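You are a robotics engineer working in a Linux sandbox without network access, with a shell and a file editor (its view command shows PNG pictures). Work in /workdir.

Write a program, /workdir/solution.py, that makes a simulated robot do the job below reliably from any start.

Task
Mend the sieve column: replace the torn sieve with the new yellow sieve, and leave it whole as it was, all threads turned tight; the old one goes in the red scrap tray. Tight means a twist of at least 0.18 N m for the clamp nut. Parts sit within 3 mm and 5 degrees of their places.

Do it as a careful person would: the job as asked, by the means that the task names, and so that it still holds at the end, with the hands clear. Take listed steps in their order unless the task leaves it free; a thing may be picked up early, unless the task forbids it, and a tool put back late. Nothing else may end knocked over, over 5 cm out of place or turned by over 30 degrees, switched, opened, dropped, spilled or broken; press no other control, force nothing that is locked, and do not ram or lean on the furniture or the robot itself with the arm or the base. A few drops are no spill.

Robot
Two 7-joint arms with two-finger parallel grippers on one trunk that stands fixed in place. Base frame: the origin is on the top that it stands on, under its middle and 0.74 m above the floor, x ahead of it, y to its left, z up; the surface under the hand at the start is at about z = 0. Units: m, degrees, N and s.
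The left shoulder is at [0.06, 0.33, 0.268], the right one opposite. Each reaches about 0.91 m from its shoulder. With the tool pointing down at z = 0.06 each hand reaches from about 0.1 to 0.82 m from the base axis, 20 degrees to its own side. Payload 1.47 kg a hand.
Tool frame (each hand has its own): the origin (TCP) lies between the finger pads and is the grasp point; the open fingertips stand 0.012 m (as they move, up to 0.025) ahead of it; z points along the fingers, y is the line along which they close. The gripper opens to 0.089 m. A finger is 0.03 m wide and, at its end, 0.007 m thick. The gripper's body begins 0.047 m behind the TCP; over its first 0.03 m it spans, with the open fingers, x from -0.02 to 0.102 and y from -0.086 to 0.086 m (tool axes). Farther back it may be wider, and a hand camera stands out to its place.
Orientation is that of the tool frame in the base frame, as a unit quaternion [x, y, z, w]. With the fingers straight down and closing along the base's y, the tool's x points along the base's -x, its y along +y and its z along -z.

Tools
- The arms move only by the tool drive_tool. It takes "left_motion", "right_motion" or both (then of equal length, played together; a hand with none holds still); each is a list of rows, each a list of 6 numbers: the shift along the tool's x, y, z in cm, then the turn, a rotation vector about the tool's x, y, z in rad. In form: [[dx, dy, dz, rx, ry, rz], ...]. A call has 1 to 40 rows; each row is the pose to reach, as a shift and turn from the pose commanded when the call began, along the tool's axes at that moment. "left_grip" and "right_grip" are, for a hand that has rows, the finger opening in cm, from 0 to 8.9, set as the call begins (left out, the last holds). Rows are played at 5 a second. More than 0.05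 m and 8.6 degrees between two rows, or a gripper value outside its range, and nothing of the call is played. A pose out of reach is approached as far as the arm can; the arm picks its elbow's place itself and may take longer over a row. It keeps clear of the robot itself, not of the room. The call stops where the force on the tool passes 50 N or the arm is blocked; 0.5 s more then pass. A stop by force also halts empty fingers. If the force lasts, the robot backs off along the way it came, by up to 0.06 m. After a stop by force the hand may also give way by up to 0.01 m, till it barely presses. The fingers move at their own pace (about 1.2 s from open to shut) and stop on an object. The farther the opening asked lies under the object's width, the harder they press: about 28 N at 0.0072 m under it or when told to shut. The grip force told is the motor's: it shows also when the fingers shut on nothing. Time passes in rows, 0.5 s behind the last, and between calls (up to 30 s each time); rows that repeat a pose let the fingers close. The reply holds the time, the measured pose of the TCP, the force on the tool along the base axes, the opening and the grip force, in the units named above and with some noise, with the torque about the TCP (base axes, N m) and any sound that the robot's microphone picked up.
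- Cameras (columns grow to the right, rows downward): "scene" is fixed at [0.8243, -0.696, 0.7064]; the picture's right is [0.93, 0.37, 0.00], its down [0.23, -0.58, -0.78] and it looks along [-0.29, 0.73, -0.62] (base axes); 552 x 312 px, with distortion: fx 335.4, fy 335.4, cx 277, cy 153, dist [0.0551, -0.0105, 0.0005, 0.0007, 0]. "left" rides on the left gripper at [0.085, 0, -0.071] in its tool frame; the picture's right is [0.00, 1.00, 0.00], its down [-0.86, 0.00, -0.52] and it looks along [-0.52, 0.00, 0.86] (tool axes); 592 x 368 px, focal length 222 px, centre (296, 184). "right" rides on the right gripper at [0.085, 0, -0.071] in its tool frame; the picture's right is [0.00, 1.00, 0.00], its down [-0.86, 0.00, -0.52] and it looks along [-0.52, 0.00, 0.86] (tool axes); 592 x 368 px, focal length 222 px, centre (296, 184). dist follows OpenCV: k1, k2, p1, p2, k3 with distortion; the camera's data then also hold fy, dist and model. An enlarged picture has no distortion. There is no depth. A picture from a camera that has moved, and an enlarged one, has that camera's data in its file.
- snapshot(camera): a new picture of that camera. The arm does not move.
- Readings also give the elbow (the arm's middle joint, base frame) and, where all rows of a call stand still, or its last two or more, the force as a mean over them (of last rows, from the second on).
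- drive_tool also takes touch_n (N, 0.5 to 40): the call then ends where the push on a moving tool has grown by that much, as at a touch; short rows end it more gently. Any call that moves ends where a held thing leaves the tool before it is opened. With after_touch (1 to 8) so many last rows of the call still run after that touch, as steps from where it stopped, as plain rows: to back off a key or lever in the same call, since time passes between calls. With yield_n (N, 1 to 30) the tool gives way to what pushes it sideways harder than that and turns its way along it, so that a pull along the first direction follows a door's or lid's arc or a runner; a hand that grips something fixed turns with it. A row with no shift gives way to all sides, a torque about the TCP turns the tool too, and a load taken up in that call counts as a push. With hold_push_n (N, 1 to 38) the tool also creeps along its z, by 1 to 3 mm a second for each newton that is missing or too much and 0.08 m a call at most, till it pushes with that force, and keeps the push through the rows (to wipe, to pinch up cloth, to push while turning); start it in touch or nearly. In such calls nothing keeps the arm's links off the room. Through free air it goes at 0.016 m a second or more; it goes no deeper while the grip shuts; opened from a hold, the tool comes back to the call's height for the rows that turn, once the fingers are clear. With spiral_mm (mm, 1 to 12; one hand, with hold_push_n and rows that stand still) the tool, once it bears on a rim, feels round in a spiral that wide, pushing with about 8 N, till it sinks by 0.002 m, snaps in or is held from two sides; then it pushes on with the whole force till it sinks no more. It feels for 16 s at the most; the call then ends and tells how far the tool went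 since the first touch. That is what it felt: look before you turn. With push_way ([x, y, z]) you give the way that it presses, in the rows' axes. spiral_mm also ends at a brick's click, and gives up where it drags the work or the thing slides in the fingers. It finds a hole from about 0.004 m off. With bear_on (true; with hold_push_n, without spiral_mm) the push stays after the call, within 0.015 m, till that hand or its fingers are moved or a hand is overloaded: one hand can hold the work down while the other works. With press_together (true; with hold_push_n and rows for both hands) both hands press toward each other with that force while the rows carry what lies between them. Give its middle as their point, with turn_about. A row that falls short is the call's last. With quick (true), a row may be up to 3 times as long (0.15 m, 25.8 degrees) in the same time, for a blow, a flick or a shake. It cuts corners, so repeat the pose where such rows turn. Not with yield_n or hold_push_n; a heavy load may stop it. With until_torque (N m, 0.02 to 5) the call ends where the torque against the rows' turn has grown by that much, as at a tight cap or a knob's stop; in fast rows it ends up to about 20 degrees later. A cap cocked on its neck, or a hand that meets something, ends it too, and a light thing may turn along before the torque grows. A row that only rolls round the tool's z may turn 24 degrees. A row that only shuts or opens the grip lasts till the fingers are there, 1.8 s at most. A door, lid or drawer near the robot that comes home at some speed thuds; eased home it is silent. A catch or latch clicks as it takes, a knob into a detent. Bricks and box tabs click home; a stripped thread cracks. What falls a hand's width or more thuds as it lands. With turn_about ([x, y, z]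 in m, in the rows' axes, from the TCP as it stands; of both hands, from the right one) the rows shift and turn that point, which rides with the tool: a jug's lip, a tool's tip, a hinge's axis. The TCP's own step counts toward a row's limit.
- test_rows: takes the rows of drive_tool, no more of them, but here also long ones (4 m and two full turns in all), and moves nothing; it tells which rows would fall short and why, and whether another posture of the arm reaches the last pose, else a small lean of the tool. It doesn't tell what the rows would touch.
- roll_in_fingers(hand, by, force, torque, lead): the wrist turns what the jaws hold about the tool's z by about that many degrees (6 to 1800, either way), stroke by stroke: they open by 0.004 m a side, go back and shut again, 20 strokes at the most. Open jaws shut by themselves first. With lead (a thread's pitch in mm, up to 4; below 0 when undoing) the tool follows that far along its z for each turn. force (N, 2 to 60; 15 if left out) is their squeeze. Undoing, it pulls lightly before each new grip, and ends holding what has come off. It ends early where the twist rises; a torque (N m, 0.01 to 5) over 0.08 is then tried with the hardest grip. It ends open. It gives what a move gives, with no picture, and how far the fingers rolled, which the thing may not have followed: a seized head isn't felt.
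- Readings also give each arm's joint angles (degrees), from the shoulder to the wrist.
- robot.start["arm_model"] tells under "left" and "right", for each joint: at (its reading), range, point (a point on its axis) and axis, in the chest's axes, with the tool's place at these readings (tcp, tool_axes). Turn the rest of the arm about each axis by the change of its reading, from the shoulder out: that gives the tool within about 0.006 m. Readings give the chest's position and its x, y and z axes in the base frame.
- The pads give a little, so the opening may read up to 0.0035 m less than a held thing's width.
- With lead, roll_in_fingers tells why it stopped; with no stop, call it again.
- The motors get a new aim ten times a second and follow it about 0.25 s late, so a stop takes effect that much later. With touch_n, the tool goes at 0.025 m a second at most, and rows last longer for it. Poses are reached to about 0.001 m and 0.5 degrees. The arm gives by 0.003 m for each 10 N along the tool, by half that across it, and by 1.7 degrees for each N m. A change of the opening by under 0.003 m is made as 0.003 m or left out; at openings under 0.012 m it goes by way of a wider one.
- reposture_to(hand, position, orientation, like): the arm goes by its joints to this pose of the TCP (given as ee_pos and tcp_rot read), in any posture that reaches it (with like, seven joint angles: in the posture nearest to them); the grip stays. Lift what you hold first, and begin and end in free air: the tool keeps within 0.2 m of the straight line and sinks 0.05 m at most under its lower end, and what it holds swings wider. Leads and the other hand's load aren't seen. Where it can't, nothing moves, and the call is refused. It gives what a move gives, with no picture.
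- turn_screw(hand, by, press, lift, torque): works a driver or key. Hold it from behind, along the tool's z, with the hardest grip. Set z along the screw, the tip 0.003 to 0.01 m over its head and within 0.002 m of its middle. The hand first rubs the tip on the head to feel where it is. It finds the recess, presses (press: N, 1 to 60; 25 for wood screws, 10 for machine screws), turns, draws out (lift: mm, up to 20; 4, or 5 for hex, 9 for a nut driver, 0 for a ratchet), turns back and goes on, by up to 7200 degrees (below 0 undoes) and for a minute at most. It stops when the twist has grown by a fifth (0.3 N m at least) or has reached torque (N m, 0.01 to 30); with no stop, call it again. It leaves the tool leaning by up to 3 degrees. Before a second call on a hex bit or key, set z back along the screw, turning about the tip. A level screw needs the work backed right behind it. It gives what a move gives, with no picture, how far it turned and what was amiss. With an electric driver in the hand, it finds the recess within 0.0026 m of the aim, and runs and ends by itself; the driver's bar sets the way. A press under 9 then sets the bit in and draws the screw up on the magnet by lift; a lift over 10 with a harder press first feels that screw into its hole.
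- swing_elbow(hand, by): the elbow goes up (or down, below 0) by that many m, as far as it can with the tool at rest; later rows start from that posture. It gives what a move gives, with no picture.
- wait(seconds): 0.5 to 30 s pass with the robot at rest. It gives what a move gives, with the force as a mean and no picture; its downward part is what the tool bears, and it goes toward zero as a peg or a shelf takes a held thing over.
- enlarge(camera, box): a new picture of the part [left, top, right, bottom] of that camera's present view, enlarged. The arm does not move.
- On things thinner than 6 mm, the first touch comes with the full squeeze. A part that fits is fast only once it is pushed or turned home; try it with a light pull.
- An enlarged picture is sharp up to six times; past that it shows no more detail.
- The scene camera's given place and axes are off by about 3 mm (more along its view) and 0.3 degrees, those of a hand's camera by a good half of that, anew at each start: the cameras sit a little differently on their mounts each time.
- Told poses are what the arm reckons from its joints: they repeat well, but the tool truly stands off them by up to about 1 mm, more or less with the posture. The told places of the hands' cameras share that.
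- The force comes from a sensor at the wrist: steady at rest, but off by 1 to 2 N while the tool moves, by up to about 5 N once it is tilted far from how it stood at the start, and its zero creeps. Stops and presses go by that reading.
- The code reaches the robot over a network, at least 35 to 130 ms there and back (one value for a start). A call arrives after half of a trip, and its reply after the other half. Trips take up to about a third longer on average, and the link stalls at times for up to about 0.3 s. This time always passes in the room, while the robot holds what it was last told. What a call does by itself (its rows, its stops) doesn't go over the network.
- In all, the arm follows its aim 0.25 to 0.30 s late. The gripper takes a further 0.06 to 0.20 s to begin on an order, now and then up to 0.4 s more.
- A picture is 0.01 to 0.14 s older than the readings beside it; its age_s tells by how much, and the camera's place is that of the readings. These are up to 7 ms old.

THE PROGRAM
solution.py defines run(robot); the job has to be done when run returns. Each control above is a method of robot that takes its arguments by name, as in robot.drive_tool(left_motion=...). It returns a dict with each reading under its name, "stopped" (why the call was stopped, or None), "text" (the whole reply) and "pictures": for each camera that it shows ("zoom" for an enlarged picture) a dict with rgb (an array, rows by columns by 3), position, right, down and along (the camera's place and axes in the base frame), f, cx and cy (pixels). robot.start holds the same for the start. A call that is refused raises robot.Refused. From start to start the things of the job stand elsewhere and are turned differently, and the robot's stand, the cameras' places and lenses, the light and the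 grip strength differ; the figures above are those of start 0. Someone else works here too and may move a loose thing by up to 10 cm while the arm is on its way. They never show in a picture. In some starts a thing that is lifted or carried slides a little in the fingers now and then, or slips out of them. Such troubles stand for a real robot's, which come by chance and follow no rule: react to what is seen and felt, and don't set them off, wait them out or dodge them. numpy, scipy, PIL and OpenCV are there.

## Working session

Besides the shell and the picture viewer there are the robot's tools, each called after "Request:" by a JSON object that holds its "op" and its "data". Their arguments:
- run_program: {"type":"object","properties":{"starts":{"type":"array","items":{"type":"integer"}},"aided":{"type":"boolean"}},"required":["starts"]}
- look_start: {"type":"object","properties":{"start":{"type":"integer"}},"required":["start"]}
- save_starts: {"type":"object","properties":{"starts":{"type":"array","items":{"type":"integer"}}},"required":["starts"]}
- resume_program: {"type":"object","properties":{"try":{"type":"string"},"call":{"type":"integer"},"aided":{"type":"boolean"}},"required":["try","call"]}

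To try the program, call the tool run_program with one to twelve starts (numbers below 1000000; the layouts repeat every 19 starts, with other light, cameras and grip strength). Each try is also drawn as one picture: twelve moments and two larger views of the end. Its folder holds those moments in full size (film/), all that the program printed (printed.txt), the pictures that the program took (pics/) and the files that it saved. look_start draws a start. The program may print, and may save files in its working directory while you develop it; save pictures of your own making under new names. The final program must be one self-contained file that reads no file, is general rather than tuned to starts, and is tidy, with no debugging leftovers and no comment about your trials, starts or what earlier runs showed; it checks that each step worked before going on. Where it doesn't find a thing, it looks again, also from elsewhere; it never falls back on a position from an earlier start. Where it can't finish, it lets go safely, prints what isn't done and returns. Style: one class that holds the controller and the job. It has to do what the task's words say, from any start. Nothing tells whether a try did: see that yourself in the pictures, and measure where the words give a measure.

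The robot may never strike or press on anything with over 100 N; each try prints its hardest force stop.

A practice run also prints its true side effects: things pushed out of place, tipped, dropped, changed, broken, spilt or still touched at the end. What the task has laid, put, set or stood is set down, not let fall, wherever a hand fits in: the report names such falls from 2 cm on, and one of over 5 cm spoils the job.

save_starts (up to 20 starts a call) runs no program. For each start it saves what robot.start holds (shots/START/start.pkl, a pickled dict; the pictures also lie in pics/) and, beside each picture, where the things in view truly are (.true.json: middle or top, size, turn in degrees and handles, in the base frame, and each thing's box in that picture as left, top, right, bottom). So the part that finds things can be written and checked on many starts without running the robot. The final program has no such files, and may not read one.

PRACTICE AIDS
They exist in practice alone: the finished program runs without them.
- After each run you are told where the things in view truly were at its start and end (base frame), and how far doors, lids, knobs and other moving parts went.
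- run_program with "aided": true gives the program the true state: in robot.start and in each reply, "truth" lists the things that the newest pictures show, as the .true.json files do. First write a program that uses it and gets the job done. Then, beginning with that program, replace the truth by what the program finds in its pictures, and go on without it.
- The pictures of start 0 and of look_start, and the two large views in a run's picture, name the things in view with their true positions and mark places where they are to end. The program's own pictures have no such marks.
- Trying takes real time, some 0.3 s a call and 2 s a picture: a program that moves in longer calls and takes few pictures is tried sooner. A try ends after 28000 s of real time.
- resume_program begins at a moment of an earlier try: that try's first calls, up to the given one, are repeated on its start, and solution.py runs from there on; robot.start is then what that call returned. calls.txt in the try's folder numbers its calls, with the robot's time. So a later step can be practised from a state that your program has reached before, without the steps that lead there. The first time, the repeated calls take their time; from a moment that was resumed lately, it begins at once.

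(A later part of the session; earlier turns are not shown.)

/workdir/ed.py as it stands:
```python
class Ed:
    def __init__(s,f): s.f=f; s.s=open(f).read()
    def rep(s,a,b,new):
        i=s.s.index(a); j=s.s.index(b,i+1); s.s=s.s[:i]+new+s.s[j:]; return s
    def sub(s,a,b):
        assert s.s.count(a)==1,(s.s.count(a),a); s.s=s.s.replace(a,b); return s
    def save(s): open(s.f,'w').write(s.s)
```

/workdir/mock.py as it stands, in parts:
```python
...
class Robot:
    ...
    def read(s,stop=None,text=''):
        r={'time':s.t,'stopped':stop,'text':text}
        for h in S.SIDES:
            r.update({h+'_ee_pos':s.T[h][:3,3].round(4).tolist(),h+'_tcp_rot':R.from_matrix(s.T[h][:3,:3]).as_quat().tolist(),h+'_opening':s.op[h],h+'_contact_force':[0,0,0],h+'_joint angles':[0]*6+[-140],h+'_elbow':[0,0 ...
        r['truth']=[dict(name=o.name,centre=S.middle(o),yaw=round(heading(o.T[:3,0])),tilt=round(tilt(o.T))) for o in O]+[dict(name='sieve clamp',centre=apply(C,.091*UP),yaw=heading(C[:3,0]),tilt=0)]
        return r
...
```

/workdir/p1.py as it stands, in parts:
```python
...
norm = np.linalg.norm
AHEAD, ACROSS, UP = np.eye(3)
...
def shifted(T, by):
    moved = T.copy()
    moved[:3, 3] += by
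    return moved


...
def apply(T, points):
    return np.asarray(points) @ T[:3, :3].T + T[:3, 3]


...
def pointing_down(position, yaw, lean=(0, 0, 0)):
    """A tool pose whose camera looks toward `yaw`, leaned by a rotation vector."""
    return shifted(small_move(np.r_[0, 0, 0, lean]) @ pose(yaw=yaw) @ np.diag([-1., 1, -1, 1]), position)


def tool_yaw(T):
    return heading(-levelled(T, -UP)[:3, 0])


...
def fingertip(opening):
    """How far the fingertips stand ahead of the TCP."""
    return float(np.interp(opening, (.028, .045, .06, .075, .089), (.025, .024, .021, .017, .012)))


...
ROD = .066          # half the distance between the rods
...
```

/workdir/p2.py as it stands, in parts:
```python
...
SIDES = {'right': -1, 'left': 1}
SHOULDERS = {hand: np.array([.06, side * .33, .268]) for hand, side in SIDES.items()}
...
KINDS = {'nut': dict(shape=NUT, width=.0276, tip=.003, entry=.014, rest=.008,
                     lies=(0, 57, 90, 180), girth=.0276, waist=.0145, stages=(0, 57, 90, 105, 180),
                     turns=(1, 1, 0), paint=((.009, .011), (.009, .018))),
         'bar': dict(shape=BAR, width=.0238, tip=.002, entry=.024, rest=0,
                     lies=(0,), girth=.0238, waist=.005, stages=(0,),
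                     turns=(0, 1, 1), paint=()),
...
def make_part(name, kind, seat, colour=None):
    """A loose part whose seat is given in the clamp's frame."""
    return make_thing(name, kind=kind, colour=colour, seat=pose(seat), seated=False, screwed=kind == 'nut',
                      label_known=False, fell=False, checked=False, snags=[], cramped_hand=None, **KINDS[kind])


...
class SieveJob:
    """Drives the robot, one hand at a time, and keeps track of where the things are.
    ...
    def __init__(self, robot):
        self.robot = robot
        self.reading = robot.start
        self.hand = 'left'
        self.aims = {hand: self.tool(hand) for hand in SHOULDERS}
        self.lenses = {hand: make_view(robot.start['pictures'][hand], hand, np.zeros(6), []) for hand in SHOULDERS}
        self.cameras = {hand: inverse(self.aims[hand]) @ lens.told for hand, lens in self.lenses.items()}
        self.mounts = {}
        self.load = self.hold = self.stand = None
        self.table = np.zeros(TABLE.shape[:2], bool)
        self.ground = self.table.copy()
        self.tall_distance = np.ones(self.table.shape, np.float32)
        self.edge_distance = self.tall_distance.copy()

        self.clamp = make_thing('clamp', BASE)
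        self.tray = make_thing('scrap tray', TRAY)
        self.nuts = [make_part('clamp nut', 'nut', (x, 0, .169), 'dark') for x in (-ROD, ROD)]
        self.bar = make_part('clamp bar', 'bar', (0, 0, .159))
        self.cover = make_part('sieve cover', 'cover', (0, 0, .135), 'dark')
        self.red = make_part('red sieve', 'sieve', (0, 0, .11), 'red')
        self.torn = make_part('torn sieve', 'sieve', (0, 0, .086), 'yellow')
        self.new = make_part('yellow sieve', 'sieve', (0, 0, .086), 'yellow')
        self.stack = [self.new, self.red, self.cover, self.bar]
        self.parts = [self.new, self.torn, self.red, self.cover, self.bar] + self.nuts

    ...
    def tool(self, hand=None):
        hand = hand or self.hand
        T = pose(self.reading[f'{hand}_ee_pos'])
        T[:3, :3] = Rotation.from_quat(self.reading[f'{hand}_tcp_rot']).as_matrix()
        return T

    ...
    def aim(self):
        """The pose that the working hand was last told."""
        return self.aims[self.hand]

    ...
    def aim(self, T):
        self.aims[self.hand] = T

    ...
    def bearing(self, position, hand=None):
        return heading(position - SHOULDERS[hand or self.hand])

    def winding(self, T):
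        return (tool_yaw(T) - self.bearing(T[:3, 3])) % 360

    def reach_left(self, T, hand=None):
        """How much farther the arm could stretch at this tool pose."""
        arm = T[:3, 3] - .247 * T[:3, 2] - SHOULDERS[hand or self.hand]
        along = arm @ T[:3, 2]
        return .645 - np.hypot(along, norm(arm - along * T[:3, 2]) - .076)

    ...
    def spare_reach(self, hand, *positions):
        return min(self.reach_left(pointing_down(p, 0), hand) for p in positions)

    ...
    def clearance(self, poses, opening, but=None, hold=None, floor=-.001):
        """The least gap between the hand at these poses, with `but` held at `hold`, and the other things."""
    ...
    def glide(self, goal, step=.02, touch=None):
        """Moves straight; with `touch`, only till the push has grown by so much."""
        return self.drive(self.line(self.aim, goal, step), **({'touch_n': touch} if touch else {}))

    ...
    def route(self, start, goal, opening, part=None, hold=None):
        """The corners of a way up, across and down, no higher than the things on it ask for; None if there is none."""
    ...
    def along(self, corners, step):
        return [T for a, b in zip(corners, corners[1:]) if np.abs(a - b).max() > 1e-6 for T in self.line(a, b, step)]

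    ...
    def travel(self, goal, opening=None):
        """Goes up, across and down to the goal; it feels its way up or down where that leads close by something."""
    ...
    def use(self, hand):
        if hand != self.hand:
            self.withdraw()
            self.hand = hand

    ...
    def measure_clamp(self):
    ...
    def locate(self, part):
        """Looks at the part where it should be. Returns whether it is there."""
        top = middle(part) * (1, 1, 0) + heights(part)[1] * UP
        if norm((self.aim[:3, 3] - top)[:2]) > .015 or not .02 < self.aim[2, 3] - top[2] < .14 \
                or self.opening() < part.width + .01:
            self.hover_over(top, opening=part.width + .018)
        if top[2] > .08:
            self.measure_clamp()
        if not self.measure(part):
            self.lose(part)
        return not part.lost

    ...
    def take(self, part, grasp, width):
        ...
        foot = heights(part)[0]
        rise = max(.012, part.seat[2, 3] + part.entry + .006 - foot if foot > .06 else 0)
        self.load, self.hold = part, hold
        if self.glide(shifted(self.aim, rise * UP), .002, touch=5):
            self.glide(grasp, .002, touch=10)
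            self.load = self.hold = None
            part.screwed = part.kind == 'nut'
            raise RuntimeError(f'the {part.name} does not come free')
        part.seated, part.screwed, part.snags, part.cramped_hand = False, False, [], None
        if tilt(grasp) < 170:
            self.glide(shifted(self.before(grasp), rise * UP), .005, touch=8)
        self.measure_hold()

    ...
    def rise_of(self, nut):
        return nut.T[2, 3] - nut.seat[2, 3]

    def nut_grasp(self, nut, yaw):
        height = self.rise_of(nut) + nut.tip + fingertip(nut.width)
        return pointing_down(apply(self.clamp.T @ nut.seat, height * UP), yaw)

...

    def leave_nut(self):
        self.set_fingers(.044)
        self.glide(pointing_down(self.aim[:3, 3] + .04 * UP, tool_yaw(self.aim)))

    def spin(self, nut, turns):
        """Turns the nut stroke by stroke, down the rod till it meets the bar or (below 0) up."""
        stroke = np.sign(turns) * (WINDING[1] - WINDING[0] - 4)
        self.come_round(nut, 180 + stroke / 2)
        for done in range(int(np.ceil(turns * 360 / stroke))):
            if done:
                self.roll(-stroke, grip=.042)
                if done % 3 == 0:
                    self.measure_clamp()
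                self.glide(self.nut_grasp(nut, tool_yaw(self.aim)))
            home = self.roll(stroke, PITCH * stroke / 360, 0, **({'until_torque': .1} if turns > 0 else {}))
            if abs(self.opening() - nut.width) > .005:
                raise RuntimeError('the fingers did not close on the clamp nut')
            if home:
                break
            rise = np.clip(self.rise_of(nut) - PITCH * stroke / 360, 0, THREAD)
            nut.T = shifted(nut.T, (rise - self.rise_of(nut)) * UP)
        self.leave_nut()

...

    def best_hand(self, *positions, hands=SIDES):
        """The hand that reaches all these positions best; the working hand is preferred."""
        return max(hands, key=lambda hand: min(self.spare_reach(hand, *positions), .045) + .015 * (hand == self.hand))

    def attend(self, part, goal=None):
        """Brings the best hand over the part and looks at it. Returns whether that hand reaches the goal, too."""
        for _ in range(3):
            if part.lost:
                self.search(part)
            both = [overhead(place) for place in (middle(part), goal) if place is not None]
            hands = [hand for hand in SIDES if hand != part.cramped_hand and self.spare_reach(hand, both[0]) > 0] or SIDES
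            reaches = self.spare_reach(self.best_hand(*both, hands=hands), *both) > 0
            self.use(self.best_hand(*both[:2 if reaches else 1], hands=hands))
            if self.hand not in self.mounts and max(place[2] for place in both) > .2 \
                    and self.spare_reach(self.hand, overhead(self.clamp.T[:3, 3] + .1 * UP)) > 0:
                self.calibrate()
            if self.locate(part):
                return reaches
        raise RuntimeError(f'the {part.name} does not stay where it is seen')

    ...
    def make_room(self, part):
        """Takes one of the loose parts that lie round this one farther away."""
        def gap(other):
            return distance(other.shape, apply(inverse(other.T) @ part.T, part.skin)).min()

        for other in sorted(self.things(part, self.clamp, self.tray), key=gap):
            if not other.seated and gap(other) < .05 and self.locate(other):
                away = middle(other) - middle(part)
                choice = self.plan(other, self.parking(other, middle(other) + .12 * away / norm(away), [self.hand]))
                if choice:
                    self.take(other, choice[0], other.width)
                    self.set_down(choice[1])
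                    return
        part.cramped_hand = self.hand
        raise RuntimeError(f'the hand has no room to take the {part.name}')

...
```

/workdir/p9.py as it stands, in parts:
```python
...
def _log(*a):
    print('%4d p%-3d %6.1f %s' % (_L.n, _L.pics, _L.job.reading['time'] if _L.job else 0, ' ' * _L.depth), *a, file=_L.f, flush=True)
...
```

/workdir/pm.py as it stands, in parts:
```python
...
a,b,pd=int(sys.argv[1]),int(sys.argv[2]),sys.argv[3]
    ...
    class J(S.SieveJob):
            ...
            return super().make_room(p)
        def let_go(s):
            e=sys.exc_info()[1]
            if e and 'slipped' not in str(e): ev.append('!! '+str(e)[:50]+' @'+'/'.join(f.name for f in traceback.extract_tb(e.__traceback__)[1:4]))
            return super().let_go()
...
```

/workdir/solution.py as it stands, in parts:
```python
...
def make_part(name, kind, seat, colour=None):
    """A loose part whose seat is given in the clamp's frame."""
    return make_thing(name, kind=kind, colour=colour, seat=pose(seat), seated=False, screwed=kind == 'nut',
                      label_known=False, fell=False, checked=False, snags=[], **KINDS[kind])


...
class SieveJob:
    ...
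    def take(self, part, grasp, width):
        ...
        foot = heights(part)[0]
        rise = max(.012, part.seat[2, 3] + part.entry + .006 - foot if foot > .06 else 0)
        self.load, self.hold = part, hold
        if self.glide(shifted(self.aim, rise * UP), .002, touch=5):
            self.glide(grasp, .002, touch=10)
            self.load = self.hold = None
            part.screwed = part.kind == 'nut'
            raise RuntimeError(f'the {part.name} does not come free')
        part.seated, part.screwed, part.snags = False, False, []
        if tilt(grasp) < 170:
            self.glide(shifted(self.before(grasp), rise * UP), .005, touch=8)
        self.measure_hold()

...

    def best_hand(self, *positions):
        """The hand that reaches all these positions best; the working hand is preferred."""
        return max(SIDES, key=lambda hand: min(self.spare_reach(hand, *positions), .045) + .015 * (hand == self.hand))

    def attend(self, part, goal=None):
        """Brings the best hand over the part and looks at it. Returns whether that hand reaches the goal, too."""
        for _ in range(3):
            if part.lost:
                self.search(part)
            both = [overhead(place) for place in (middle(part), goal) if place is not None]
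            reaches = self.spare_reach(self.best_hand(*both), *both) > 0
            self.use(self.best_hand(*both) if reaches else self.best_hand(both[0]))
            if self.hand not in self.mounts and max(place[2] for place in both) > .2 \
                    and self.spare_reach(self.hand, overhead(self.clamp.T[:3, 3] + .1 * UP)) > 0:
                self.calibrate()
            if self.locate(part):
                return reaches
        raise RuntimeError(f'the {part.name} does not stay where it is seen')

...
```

```bash
cd /workdir && cp p2.py p2_putback.py && cp p2_v7.py p2.py && python - <<'E'
from ed import Ed
e=Ed('p2.py')
e.sub("label_known=False, fell=False, checked=False, snags=[], **KINDS[kind])",
    "label_known=False, fell=False, checked=False, snags=[], cramped_hand=None, **KINDS[kind])")
e.sub("part.seated, part.screwed, part.snags = False, False, []","part.seated, part.screwed, part.snags, part.cramped_hand = False, False, [], None")
e.sub('''    def best_hand(self, *positions):
        """The hand that reaches all these positions best; the working hand is preferred."""
        return max(SIDES, key=''','''    def best_hand(self, *positions, hands=SIDES):
        """The hand that reaches all these positions best; the working hand is preferred."""
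        return max(hands, key=''')
e.sub('''            reaches = self.spare_reach(self.best_hand(*both), *both) > 0
            self.use(self.best_hand(*both) if reaches else self.best_hand(both[0]))
''','''            hands = [hand for hand in SIDES if hand != part.cramped_hand and self.spare_reach(hand, both[0]) > 0] or SIDES
            reaches = self.spare_reach(self.best_hand(*both, hands=hands), *both) > 0
            self.use(self.best_hand(*both[:2 if reaches else 1], hands=hands))
''')
e.sub('''        raise RuntimeError(f'the hand has no room to take the {part.name}')''','''        part.cramped_hand = self.hand
        raise RuntimeError(f'the hand has no room to take the {part.name}')''')
e.sub("        self.mounts = {}\n","        self.mounts = {}\n        self.rod_spots = {hand: [] for hand in SHOULDERS}\n")
e.rep('''    def nut_grasp(self, nut, yaw):''','''    def leave_nut(self):''','''    def nut_grasp(self, nut, rod, yaw):
        return pointing_down(rod + (self.rise_of(nut) + nut.tip + fingertip(nut.width)) * UP, yaw)

    def sight_rod(self, nut):
        """Where to grip the nut's rod. The hand keeps to its spot unless the rod has clearly left it, since
        following each small change would drag the loose clamp along.
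        """
        self.measure_clamp()
        rod, spots = apply(self.clamp.T, nut.seat[:3, 3]), self.rod_spots[self.hand]
        spots[:] = [spot for spot in spots if not .0025 < norm(spot - rod) < ROD]
        if all(norm(spot - rod) > ROD for spot in spots):
            spots.append(rod)
        return min(spots, key=lambda spot: norm(spot - rod))

    def come_round(self, nut, winding):
        """Brings the open fingers round the nut on its rod, with the wrist wound so far. Returns the rod's spot."""
        yaw = self.bearing(nut.T[:3, 3]) + winding
        self.travel(shifted(self.nut_grasp(nut, apply(self.clamp.T, nut.seat[:3, 3]), yaw), .035 * UP), .044)
        rod = self.sight_rod(nut)
        self.glide(shifted(self.nut_grasp(nut, rod, yaw), .03 * UP))
        if self.glide(self.nut_grasp(nut, rod, yaw), .005, touch=5):
            raise RuntimeError('the fingers met something at the clamp nut')
        return rod

''')
e.sub("        self.come_round(nut, 180 + stroke / 2)\n","        rod = self.come_round(nut, 180 + stroke / 2)\n")
e.sub('''                    self.measure_clamp()
                self.glide(self.nut_grasp(nut, tool_yaw(self.aim)))''','''                    rod = self.sight_rod(nut)
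                self.glide(self.nut_grasp(nut, rod, tool_yaw(self.aim)))''')
e.save()
E
cat >> p9x.py <<'E'

_roll = SieveJob.roll
def _r(self, degrees, advance=0., grip=None, **k):
    r = _roll(self, degrees, advance, grip, **k)
    if grip == 0: _log('STROKE', self.hand, np.round(self.reading[self.hand + '_contact_force'], 0), np.round((self.tool() - self.aim)[:3, 3] * 1e3, 1), np.round(self.aim[:2, 3] * 1e3, 1))
    return r
SieveJob.roll = _r
E
cat p1.py p2.py p9.py p9x.py > solution.py && python -c "import solution" && timeout 300 python pm.py 1 4 0 | cut -c1-200; (timeout 400 python pm.py 111 112 .15 | cut -c1-160 &) ; timeout 200 python pm.py 114 115 .15 | cut -c1-160
```

```text
1 OK 020_start41 [0.508, 0.016, 23.583] t678 cpu14 []
2 OK 023_start44 [0.539, 0.073, 44.427] t699 cpu16 ['moved sieve cover']
3 OK 023_start23 [0.517, -0.131, 107.0] t738 cpu18 ['moved clamp nut']
Stopped: there is no clear way for the hand. Not done: scrap the torn sieve, put on the yellow sieve, put on the red sieve, put on the sieve cover, put on the c
114 FAIL 016_start26 [0.57, 0.05, 97.0] t419 cpu21 ['DROP clamp nut', 'DROP clamp nut', 'DROP torn sieve', 'HIT -0.0014 hover_over', 'ROOM torn sieve tilt180 ya
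```

Request:
{"op": "run_program", "data": {"starts": [70,76,77,72,33,45], "aided": true}}

```text
start 70: the program ran to its end; ended at 912 s after 540 calls; force stops 0; side effects: none; picture: runs/029_start70/film.png
truly, at the start (base frame, m): sieve clamp middle [0.475, -0.151, 0.091], turned 139.0 degrees; white fines pan middle [0.475, -0.151, 0.029], turned 139.0 degrees; blue sieve middle [0.475, -0.151, 0.053], turned 139.0 degrees; green sieve middle [0.475, -0.151, 0.077], turned 139.0 degrees; yellow sieve middle [0.54, 0.196, 0.021], turned 89.0 degrees; red sieve middle [0.475, -0.151, 0.125], turned 139.0 degrees; sieve cover middle [0.475, -0.151, 0.146], turned 139.0 degrees; clamp bar middle [0.475, -0.151, 0.164], turned 139.0 degrees; clamp nut middle [0.525, -0.195, 0.179], turned 139.0 degrees; clamp nut middle [0.426, -0.107, 0.179], turned 139.0 degrees; torn sieve middle [0.475, -0.151, 0.101], turned 139.0 degrees; red scrap tray top [0.52, -0.389, 0.004], turned 117.0 degrees; leaflet middle [0.239, -0.112, 0.133], turned 88.0 degrees; sieve board middle [0.503, 0.233, 0.007], turned 89.0 degrees
truly, at the end (base frame, m): sieve clamp middle [0.475, -0.149, 0.091], turned 138.0 degrees; white fines pan middle [0.475, -0.149, 0.029], turned 138.0 degrees; blue sieve middle [0.475, -0.149, 0.053], turned 138.0 degrees; green sieve middle [0.475, -0.149, 0.077], turned 138.0 degrees; yellow sieve middle [0.475, -0.149, 0.101], turned 138.0 degrees; red sieve middle [0.476, -0.149, 0.125], turned 138.0 degrees; sieve cover middle [0.476, -0.148, 0.146], turned 138.0 degrees; clamp bar middle [0.475, -0.15, 0.164], turned 138.0 degrees; clamp nut middle [0.524, -0.193, 0.179], turned -104.0 degrees; clamp nut middle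 [0.426, -0.105, 0.179], turned -124.0 degrees; torn sieve middle [0.52, -0.387, 0.019], turned 98.0 degrees; red scrap tray top [0.52, -0.389, 0.004], turned 117.0 degrees; drying pan middle [0.31, -0.415, 0.012], turned -79.0 degrees; red scrap tray middle [0.52, -0.389, 0.015], turned 117.0 degrees; support block middle [0.169, -0.575, 0.015], turned 178.0 degrees; leaflet middle [0.239, -0.112, 0.133], turned 88.0 degrees

start 76: the program ran to its end; ended at 960 s after 550 calls; force stops 0; side effects: none; picture: runs/029_start76/film.png
truly, at the start (base frame, m): sieve clamp middle [0.599, -0.101, 0.091], turned 65.0 degrees; white fines pan middle [0.599, -0.101, 0.029], turned 65.0 degrees; blue sieve middle [0.599, -0.101, 0.053], turned 65.0 degrees; green sieve middle [0.599, -0.101, 0.077], turned 65.0 degrees; yellow sieve middle [0.55, 0.29, 0.021], turned 85.0 degrees; red sieve middle [0.599, -0.101, 0.125], turned 65.0 degrees; sieve cover middle [0.599, -0.101, 0.146], turned 65.0 degrees; clamp bar middle [0.599, -0.101, 0.164], turned 65.0 degrees; clamp nut middle [0.571, -0.161, 0.179], turned 65.0 degrees; clamp nut middle [0.626, -0.041, 0.179], turned 65.0 degrees; torn sieve middle [0.599, -0.101, 0.101], turned 65.0 degrees; red scrap tray top [0.547, -0.3, 0.004], turned 95.0 degrees; leaflet middle [0.23, -0.013, 0.133], turned 95.0 degrees; drying pan middle [0.31, -0.315, 0.012], turned -79.0 degrees; sieve board middle [0.515, 0.329, 0.007], turned 85.0 degrees
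truly, at the end (base frame, m): sieve clamp middle [0.599, -0.101, 0.091], turned 65.0 degrees; white fines pan middle [0.598, -0.101, 0.029], turned 65.0 degrees; blue sieve middle [0.598, -0.101, 0.053], turned 65.0 degrees; green sieve middle [0.598, -0.101, 0.077], turned 65.0 degrees; yellow sieve middle [0.598, -0.101, 0.101], turned 65.0 degrees; red sieve middle [0.599, -0.101, 0.125], turned 66.0 degrees; sieve cover middle [0.599, -0.101, 0.146], turned 65.0 degrees; clamp bar middle [0.598, -0.101, 0.164], turned 66.0 degrees; clamp nut middle [0.571, -0.161, 0.179], turned -179.0 degrees; clamp nut middle [0.626, -0.041, 0.179], turned 166.0 degrees; torn sieve middle [0.548, -0.3, 0.019], turned 47.0 degrees; red scrap tray top [0.547, -0.3, 0.004], turned 95.0 degrees; drying pan middle [0.31, -0.315, 0.012], turned -79.0 degrees; support block middle [0.169, -0.475, 0.015], turned 178.0 degrees; sieve board middle [0.515, 0.329, 0.007], turned 85.0 degrees; red scrap tray middle [0.547, -0.3, 0.015], turned 95.0 degrees

start 77: the program ran to its end; ended at 1004 s after 575 calls; force stops 0; side effects: none; picture: runs/029_start77/film.png
truly, at the start (base frame, m): sieve clamp middle [0.535, 0.098, 0.091], turned 138.0 degrees; white fines pan middle [0.535, 0.098, 0.029], turned 138.0 degrees; blue sieve middle [0.535, 0.098, 0.053], turned 138.0 degrees; green sieve middle [0.535, 0.098, 0.077], turned 138.0 degrees; yellow sieve middle [0.508, 0.324, 0.021], turned 90.0 degrees; red sieve middle [0.535, 0.098, 0.125], turned 138.0 degrees; sieve cover middle [0.535, 0.098, 0.146], turned 138.0 degrees; clamp bar middle [0.535, 0.098, 0.164], turned 138.0 degrees; clamp nut middle [0.584, 0.053, 0.179], turned 138.0 degrees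; clamp nut middle [0.486, 0.142, 0.179], turned 138.0 degrees; torn sieve middle [0.535, 0.098, 0.101], turned 138.0 degrees; red scrap tray top [0.493, -0.278, 0.004], turned 85.0 degrees; leaflet middle [0.21, 0.023, 0.133], turned 97.0 degrees
truly, at the end (base frame, m): sieve clamp middle [0.535, 0.098, 0.091], turned 137.0 degrees; white fines pan middle [0.535, 0.098, 0.029], turned 137.0 degrees; blue sieve middle [0.535, 0.098, 0.053], turned 137.0 degrees; green sieve middle [0.535, 0.098, 0.077], turned 137.0 degrees; yellow sieve middle [0.535, 0.099, 0.101], turned 137.0 degrees; red sieve middle [0.535, 0.099, 0.125], turned 136.0 degrees; sieve cover middle [0.534, 0.099, 0.146], turned 137.0 degrees; clamp bar middle [0.535, 0.099, 0.164], turned 137.0 degrees; clamp nut middle [0.583, 0.053, 0.179], turned -30.0 degrees; clamp nut middle [0.487, 0.144, 0.179], turned -119.0 degrees; torn sieve middle [0.492, -0.277, 0.019], turned 100.0 degrees; red scrap tray top [0.493, -0.278, 0.004], turned 85.0 degrees; sieve board middle [0.47, 0.36, 0.007], turned 90.0 degrees; drying pan middle [0.26, -0.265, 0.012], turned -79.0 degrees; support block middle [0.12, -0.425, 0.015], turned 178.0 degrees; red scrap tray middle [0.493, -0.278, 0.015], turned 85.0 degrees

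start 72: the program ran to its end; ended at 912 s after 538 calls; force stops 0; side effects: none; picture: runs/029_start72/film.png
truly, at the start (base frame, m): sieve clamp middle [0.507, -0.131, 0.091], turned 134.0 degrees; white fines pan middle [0.507, -0.131, 0.029], turned 134.0 degrees; blue sieve middle [0.507, -0.131, 0.053], turned 134.0 degrees; green sieve middle [0.507, -0.131, 0.077], turned 134.0 degrees; yellow sieve middle [0.552, 0.26, 0.021], turned 92.0 degrees; red sieve middle [0.507, -0.131, 0.125], turned 134.0 degrees; sieve cover middle [0.507, -0.131, 0.146], turned 134.0 degrees; clamp bar middle [0.507, -0.131, 0.164], turned 134.0 degrees; clamp nut middle [0.553, -0.178, 0.179], turned 134.0 degrees; clamp nut middle [0.46, -0.083, 0.179], turned 134.0 degrees; torn sieve middle [0.507, -0.131, 0.101], turned 134.0 degrees; red scrap tray top [0.536, -0.344, 0.004], turned 69.0 degrees; leaflet middle [0.219, -0.058, 0.133], turned 83.0 degrees
truly, at the end (base frame, m): sieve clamp middle [0.506, -0.131, 0.091], turned 134.0 degrees; white fines pan middle [0.505, -0.131, 0.029], turned 134.0 degrees; blue sieve middle [0.505, -0.131, 0.053], turned 134.0 degrees; green sieve middle [0.505, -0.131, 0.077], turned 134.0 degrees; yellow sieve middle [0.506, -0.131, 0.101], turned 134.0 degrees; red sieve middle [0.506, -0.131, 0.125], turned 134.0 degrees; sieve cover middle [0.506, -0.131, 0.146], turned 134.0 degrees; clamp bar middle [0.506, -0.131, 0.164], turned 134.0 degrees; clamp nut middle [0.552, -0.179, 0.179], turned -94.0 degrees; clamp nut middle [0.46, -0.084, 0.179], turned -174.0 degrees; torn sieve middle [0.536, -0.343, 0.019], turned 114.0 degrees; red scrap tray top [0.536, -0.344, 0.004], turned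 69.0 degrees; drying pan middle [0.31, -0.365, 0.012], turned -79.0 degrees; support block middle [0.17, -0.525, 0.015], turned 178.0 degrees; red scrap tray middle [0.536, -0.344, 0.015], turned 69.0 degrees; sieve board middle [0.512, 0.295, 0.007], turned 92.0 degrees

start 33: the program ran to its end; ended at 910 s after 540 calls; force stops 0; side effects: none; picture: runs/029_start33/film.png
truly, at the start (base frame, m): sieve clamp middle [0.55, -0.108, 0.091], turned 87.0 degrees; white fines pan middle [0.55, -0.108, 0.029], turned 87.0 degrees; blue sieve middle [0.55, -0.108, 0.053], turned 87.0 degrees; green sieve middle [0.55, -0.108, 0.077], turned 87.0 degrees; yellow sieve middle [0.543, 0.306, 0.021], turned 87.0 degrees; red sieve middle [0.55, -0.108, 0.125], turned 87.0 degrees; sieve cover middle [0.55, -0.108, 0.146], turned 87.0 degrees; clamp bar middle [0.55, -0.108, 0.164], turned 87.0 degrees; clamp nut middle [0.546, -0.174, 0.179], turned 87.0 degrees; clamp nut middle [0.553, -0.042, 0.179], turned 87.0 degrees; torn sieve middle [0.55, -0.108, 0.101], turned 87.0 degrees; red scrap tray top [0.548, -0.309, 0.004], turned 98.0 degrees; leaflet middle [0.22, -0.011, 0.133], turned 86.0 degrees; drying pan middle [0.31, -0.315, 0.012], turned -79.0 degrees; red scrap tray middle [0.548, -0.309, 0.015], turned 98.0 degrees; sieve board middle [0.507, 0.344, 0.007], turned 87.0 degrees
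truly, at the end (base frame, m): sieve clamp middle [0.549, -0.108, 0.091], turned 87.0 degrees; white fines pan middle [0.549, -0.108, 0.029], turned 87.0 degrees; blue sieve middle [0.549, -0.108, 0.053], turned 87.0 degrees; green sieve middle [0.549, -0.108, 0.077], turned 87.0 degrees; yellow sieve middle [0.55, -0.108, 0.101], turned 88.0 degrees; red sieve middle [0.55, -0.108, 0.125], turned 87.0 degrees; sieve cover middle [0.549, -0.108, 0.146], turned 84.0 degrees; clamp bar middle [0.549, -0.107, 0.164], turned 87.0 degrees; clamp nut middle [0.546, -0.174, 0.179], turned -155.0 degrees; clamp nut middle [0.552, -0.042, 0.179], turned 171.0 degrees; torn sieve middle [0.55, -0.308, 0.019], turned 68.0 degrees; red scrap tray top [0.548, -0.309, 0.004], turned 98.0 degrees; drying pan middle [0.31, -0.315, 0.012], turned -79.0 degrees; support block middle [0.169, -0.475, 0.015], turned 178.0 degrees; sieve board middle [0.507, 0.344, 0.007], turned 87.0 degrees; red scrap tray middle [0.548, -0.309, 0.015], turned 98.0 degrees

start 45: the program ran to its end; ended at 943 s after 547 calls; force stops 0; side effects: none; picture: runs/029_start45/film.png
truly, at the start (base frame, m): sieve clamp middle [0.57, 0.05, 0.091], turned 97.0 degrees; white fines pan middle [0.57, 0.05, 0.029], turned 97.0 degrees; blue sieve middle [0.57, 0.05, 0.053], turned 97.0 degrees; green sieve middle [0.57, 0.05, 0.077], turned 97.0 degrees; yellow sieve middle [0.554, 0.31, 0.021], turned 92.0 degrees; red sieve middle [0.57, 0.05, 0.125], turned 97.0 degrees; sieve cover middle [0.57, 0.05, 0.146], turned 97.0 degrees; clamp bar middle [0.57, 0.05, 0.164], turned 97.0 degrees; clamp nut middle [0.578, -0.016, 0.179], turned 97.0 degrees; clamp nut middle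 [0.562, 0.115, 0.179], turned 97.0 degrees; torn sieve middle [0.57, 0.05, 0.101], turned 97.0 degrees; red scrap tray top [0.527, -0.322, 0.004], turned 104.0 degrees; leaflet middle [0.239, -0.017, 0.133], turned 88.0 degrees; sieve board middle [0.514, 0.345, 0.007], turned 92.0 degrees; drying pan middle [0.31, -0.315, 0.012], turned -79.0 degrees
truly, at the end (base frame, m): sieve clamp middle [0.57, 0.05, 0.091], turned 97.0 degrees; white fines pan middle [0.57, 0.05, 0.029], turned 97.0 degrees; blue sieve middle [0.57, 0.05, 0.053], turned 97.0 degrees; green sieve middle [0.57, 0.05, 0.077], turned 97.0 degrees; yellow sieve middle [0.571, 0.05, 0.101], turned 97.0 degrees; red sieve middle [0.571, 0.05, 0.125], turned 98.0 degrees; sieve cover middle [0.57, 0.05, 0.146], turned 97.0 degrees; clamp bar middle [0.571, 0.05, 0.164], turned 97.0 degrees; clamp nut middle [0.579, -0.016, 0.179], turned -168.0 degrees; clamp nut middle [0.562, 0.115, 0.179], turned -136.0 degrees; torn sieve middle [0.529, -0.322, 0.019], turned 59.0 degrees; red scrap tray top [0.527, -0.322, 0.004], turned 104.0 degrees; drying pan middle [0.31, -0.315, 0.012], turned -79.0 degrees; support block middle [0.169, -0.475, 0.015], turned 178.0 degrees; sieve board middle [0.514, 0.345, 0.007], turned 92.0 degrees; red scrap tray middle [0.527, -0.322, 0.015], turned 104.0 degrees
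```

```bash
cd /workdir && cp p2.py p2_v8.py; for s in 70 76 77 72 33 45; do echo -n "$s: "; grep -h "!!\|HEARD\|search" runs/029_start$s/log.txt | cut -c11-90 | sed 's/  */ /g' | tr '\n' ';'; echo -n " lowers $(grep -c ' lower ' runs/029_start$s/log.txt)"; grep -h ROLL runs/029_start$s/log.txt | grep -c "rose to the torque"; done; sed -i 's/ev\[:7\],flush/ev[int(os.environ.get("E0",0)):][:7],flush/' pm.py; E0=5 timeout 200 python pm.py 114 115 .15 | tail -1 | cut -c1-700
```

```text
70:  lowers 142
76:  lowers 152
77:  739.2 !! take the clamp nut has moved; 744.5 search left clamp nut; lowers 132
72:  lowers 122
33:  lowers 132
45:  lowers 132
114 FAIL 016_start26 [0.57, 0.05, 97.0] t419 cpu24 ['!! the hand has no room to take the torn sieve @scrap/turn/make_room', 'REACH -0.0057', 'REACH -0.0069', 'ROOM torn sieve tilt180 yawC71 inC[0.045, -0.058, 0.015] inTray[0.388, -0.195] at[0.62, 0.1] tall0.266 reach[np.float64(0.012), np.float64(0.113)] hand left', '!! the hand has no room to take the torn sieve @scrap/park/move', '!! there is no clear way for the hand @scrap/attend/attend', '!! there is no clear way for the hand @scrap/attend/attend']
```

```bash
cd /workdir && python - <<'E'
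s=open('pm.py').read()
old="        def let_go(s):"
new="""        def route(s,a,b,*k):
            r=super().route(a,b,*k)
            if r is None and traceback.extract_stack()[-2].name=='travel': ev.append('NOWAY %s %s y%d -> %s y%d reach %.4f clear %.4f %.4f'%(s.hand,a[:3,3].round(3),s.winding(a),b[:3,3].round(3),s.winding(b),s.reach_left(a),s.clearance([a],k[0]),s.clearance([b],k[0])))
            return r
        def let_go(s):"""
open('pm.py','w').write(s.replace(old,new,1))
E
E0=10 timeout 200 python pm.py 114 115 .15 | tail -1 | cut -c1-520
```

```text
114 FAIL 016_start26 [0.57, 0.05, 97.0] t419 cpu24 ['NOWAY right [ 0.527 -0.322  0.2  ] y277 -> [0.622 0.102 0.12 ] y270 reach 0.2149 clear 0.0205 0.0125', '!! there is no clear way for the hand @scrap/attend/attend', 'NOWAY right [ 0.527 -0.322  0.2  ] y277 -> [0.622 0.102 0.12 ] y270 reach 0.2149 clear 0.0205 0.0125', '!! there is no clear way for the hand @scrap/attend/attend', 'NOWAY right [ 0.527 -0.322  0.2  ] y277 -> [0.622 0.102 0.12 ] y270 reach 0.2149 clear 0.0205 0.0125', '!! there is no clear way for th
```

```bash
cd /workdir && python - <<'E'
from ed import Ed
Ed('p2.py').sub('''        """Where to grip the nut's rod. The hand keeps to its spot unless the rod has clearly left it, since
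        following each small change would drag the loose clamp along.
        """''','''        """Looks at the clamp and tells where to grip round the nut's rod.

        The hand keeps to its spot unless the rod has clearly left it: following each small change would drag the
        loose clamp along.
        """''').save()
E
cp p2.py p2_v8.py; cat p1.py p2.py > solution.py && cp solution.py final_v8.py && python -c "import solution" && awk 'length>130' solution.py | wc -l && grep -n "print(\|open(\|truth\|_log\|HOIST\|stand\b" solution.py | cut -c1-120; python -m pyflakes solution.py 2>&1 | head -5
```

```text
0
141:    """How far the fingertips stand ahead of the TCP."""
860:        """The views, knowing that all things but these may stand in the way."""
1717:            print(f'Stopped: {trouble}. Not done: ' + ', '.join(f'{verb} the {part.name}' for verb, _, part in step
1722:            print(f'The hand is not back at rest: {trouble}')
python3.13: No module named pyflakes
```

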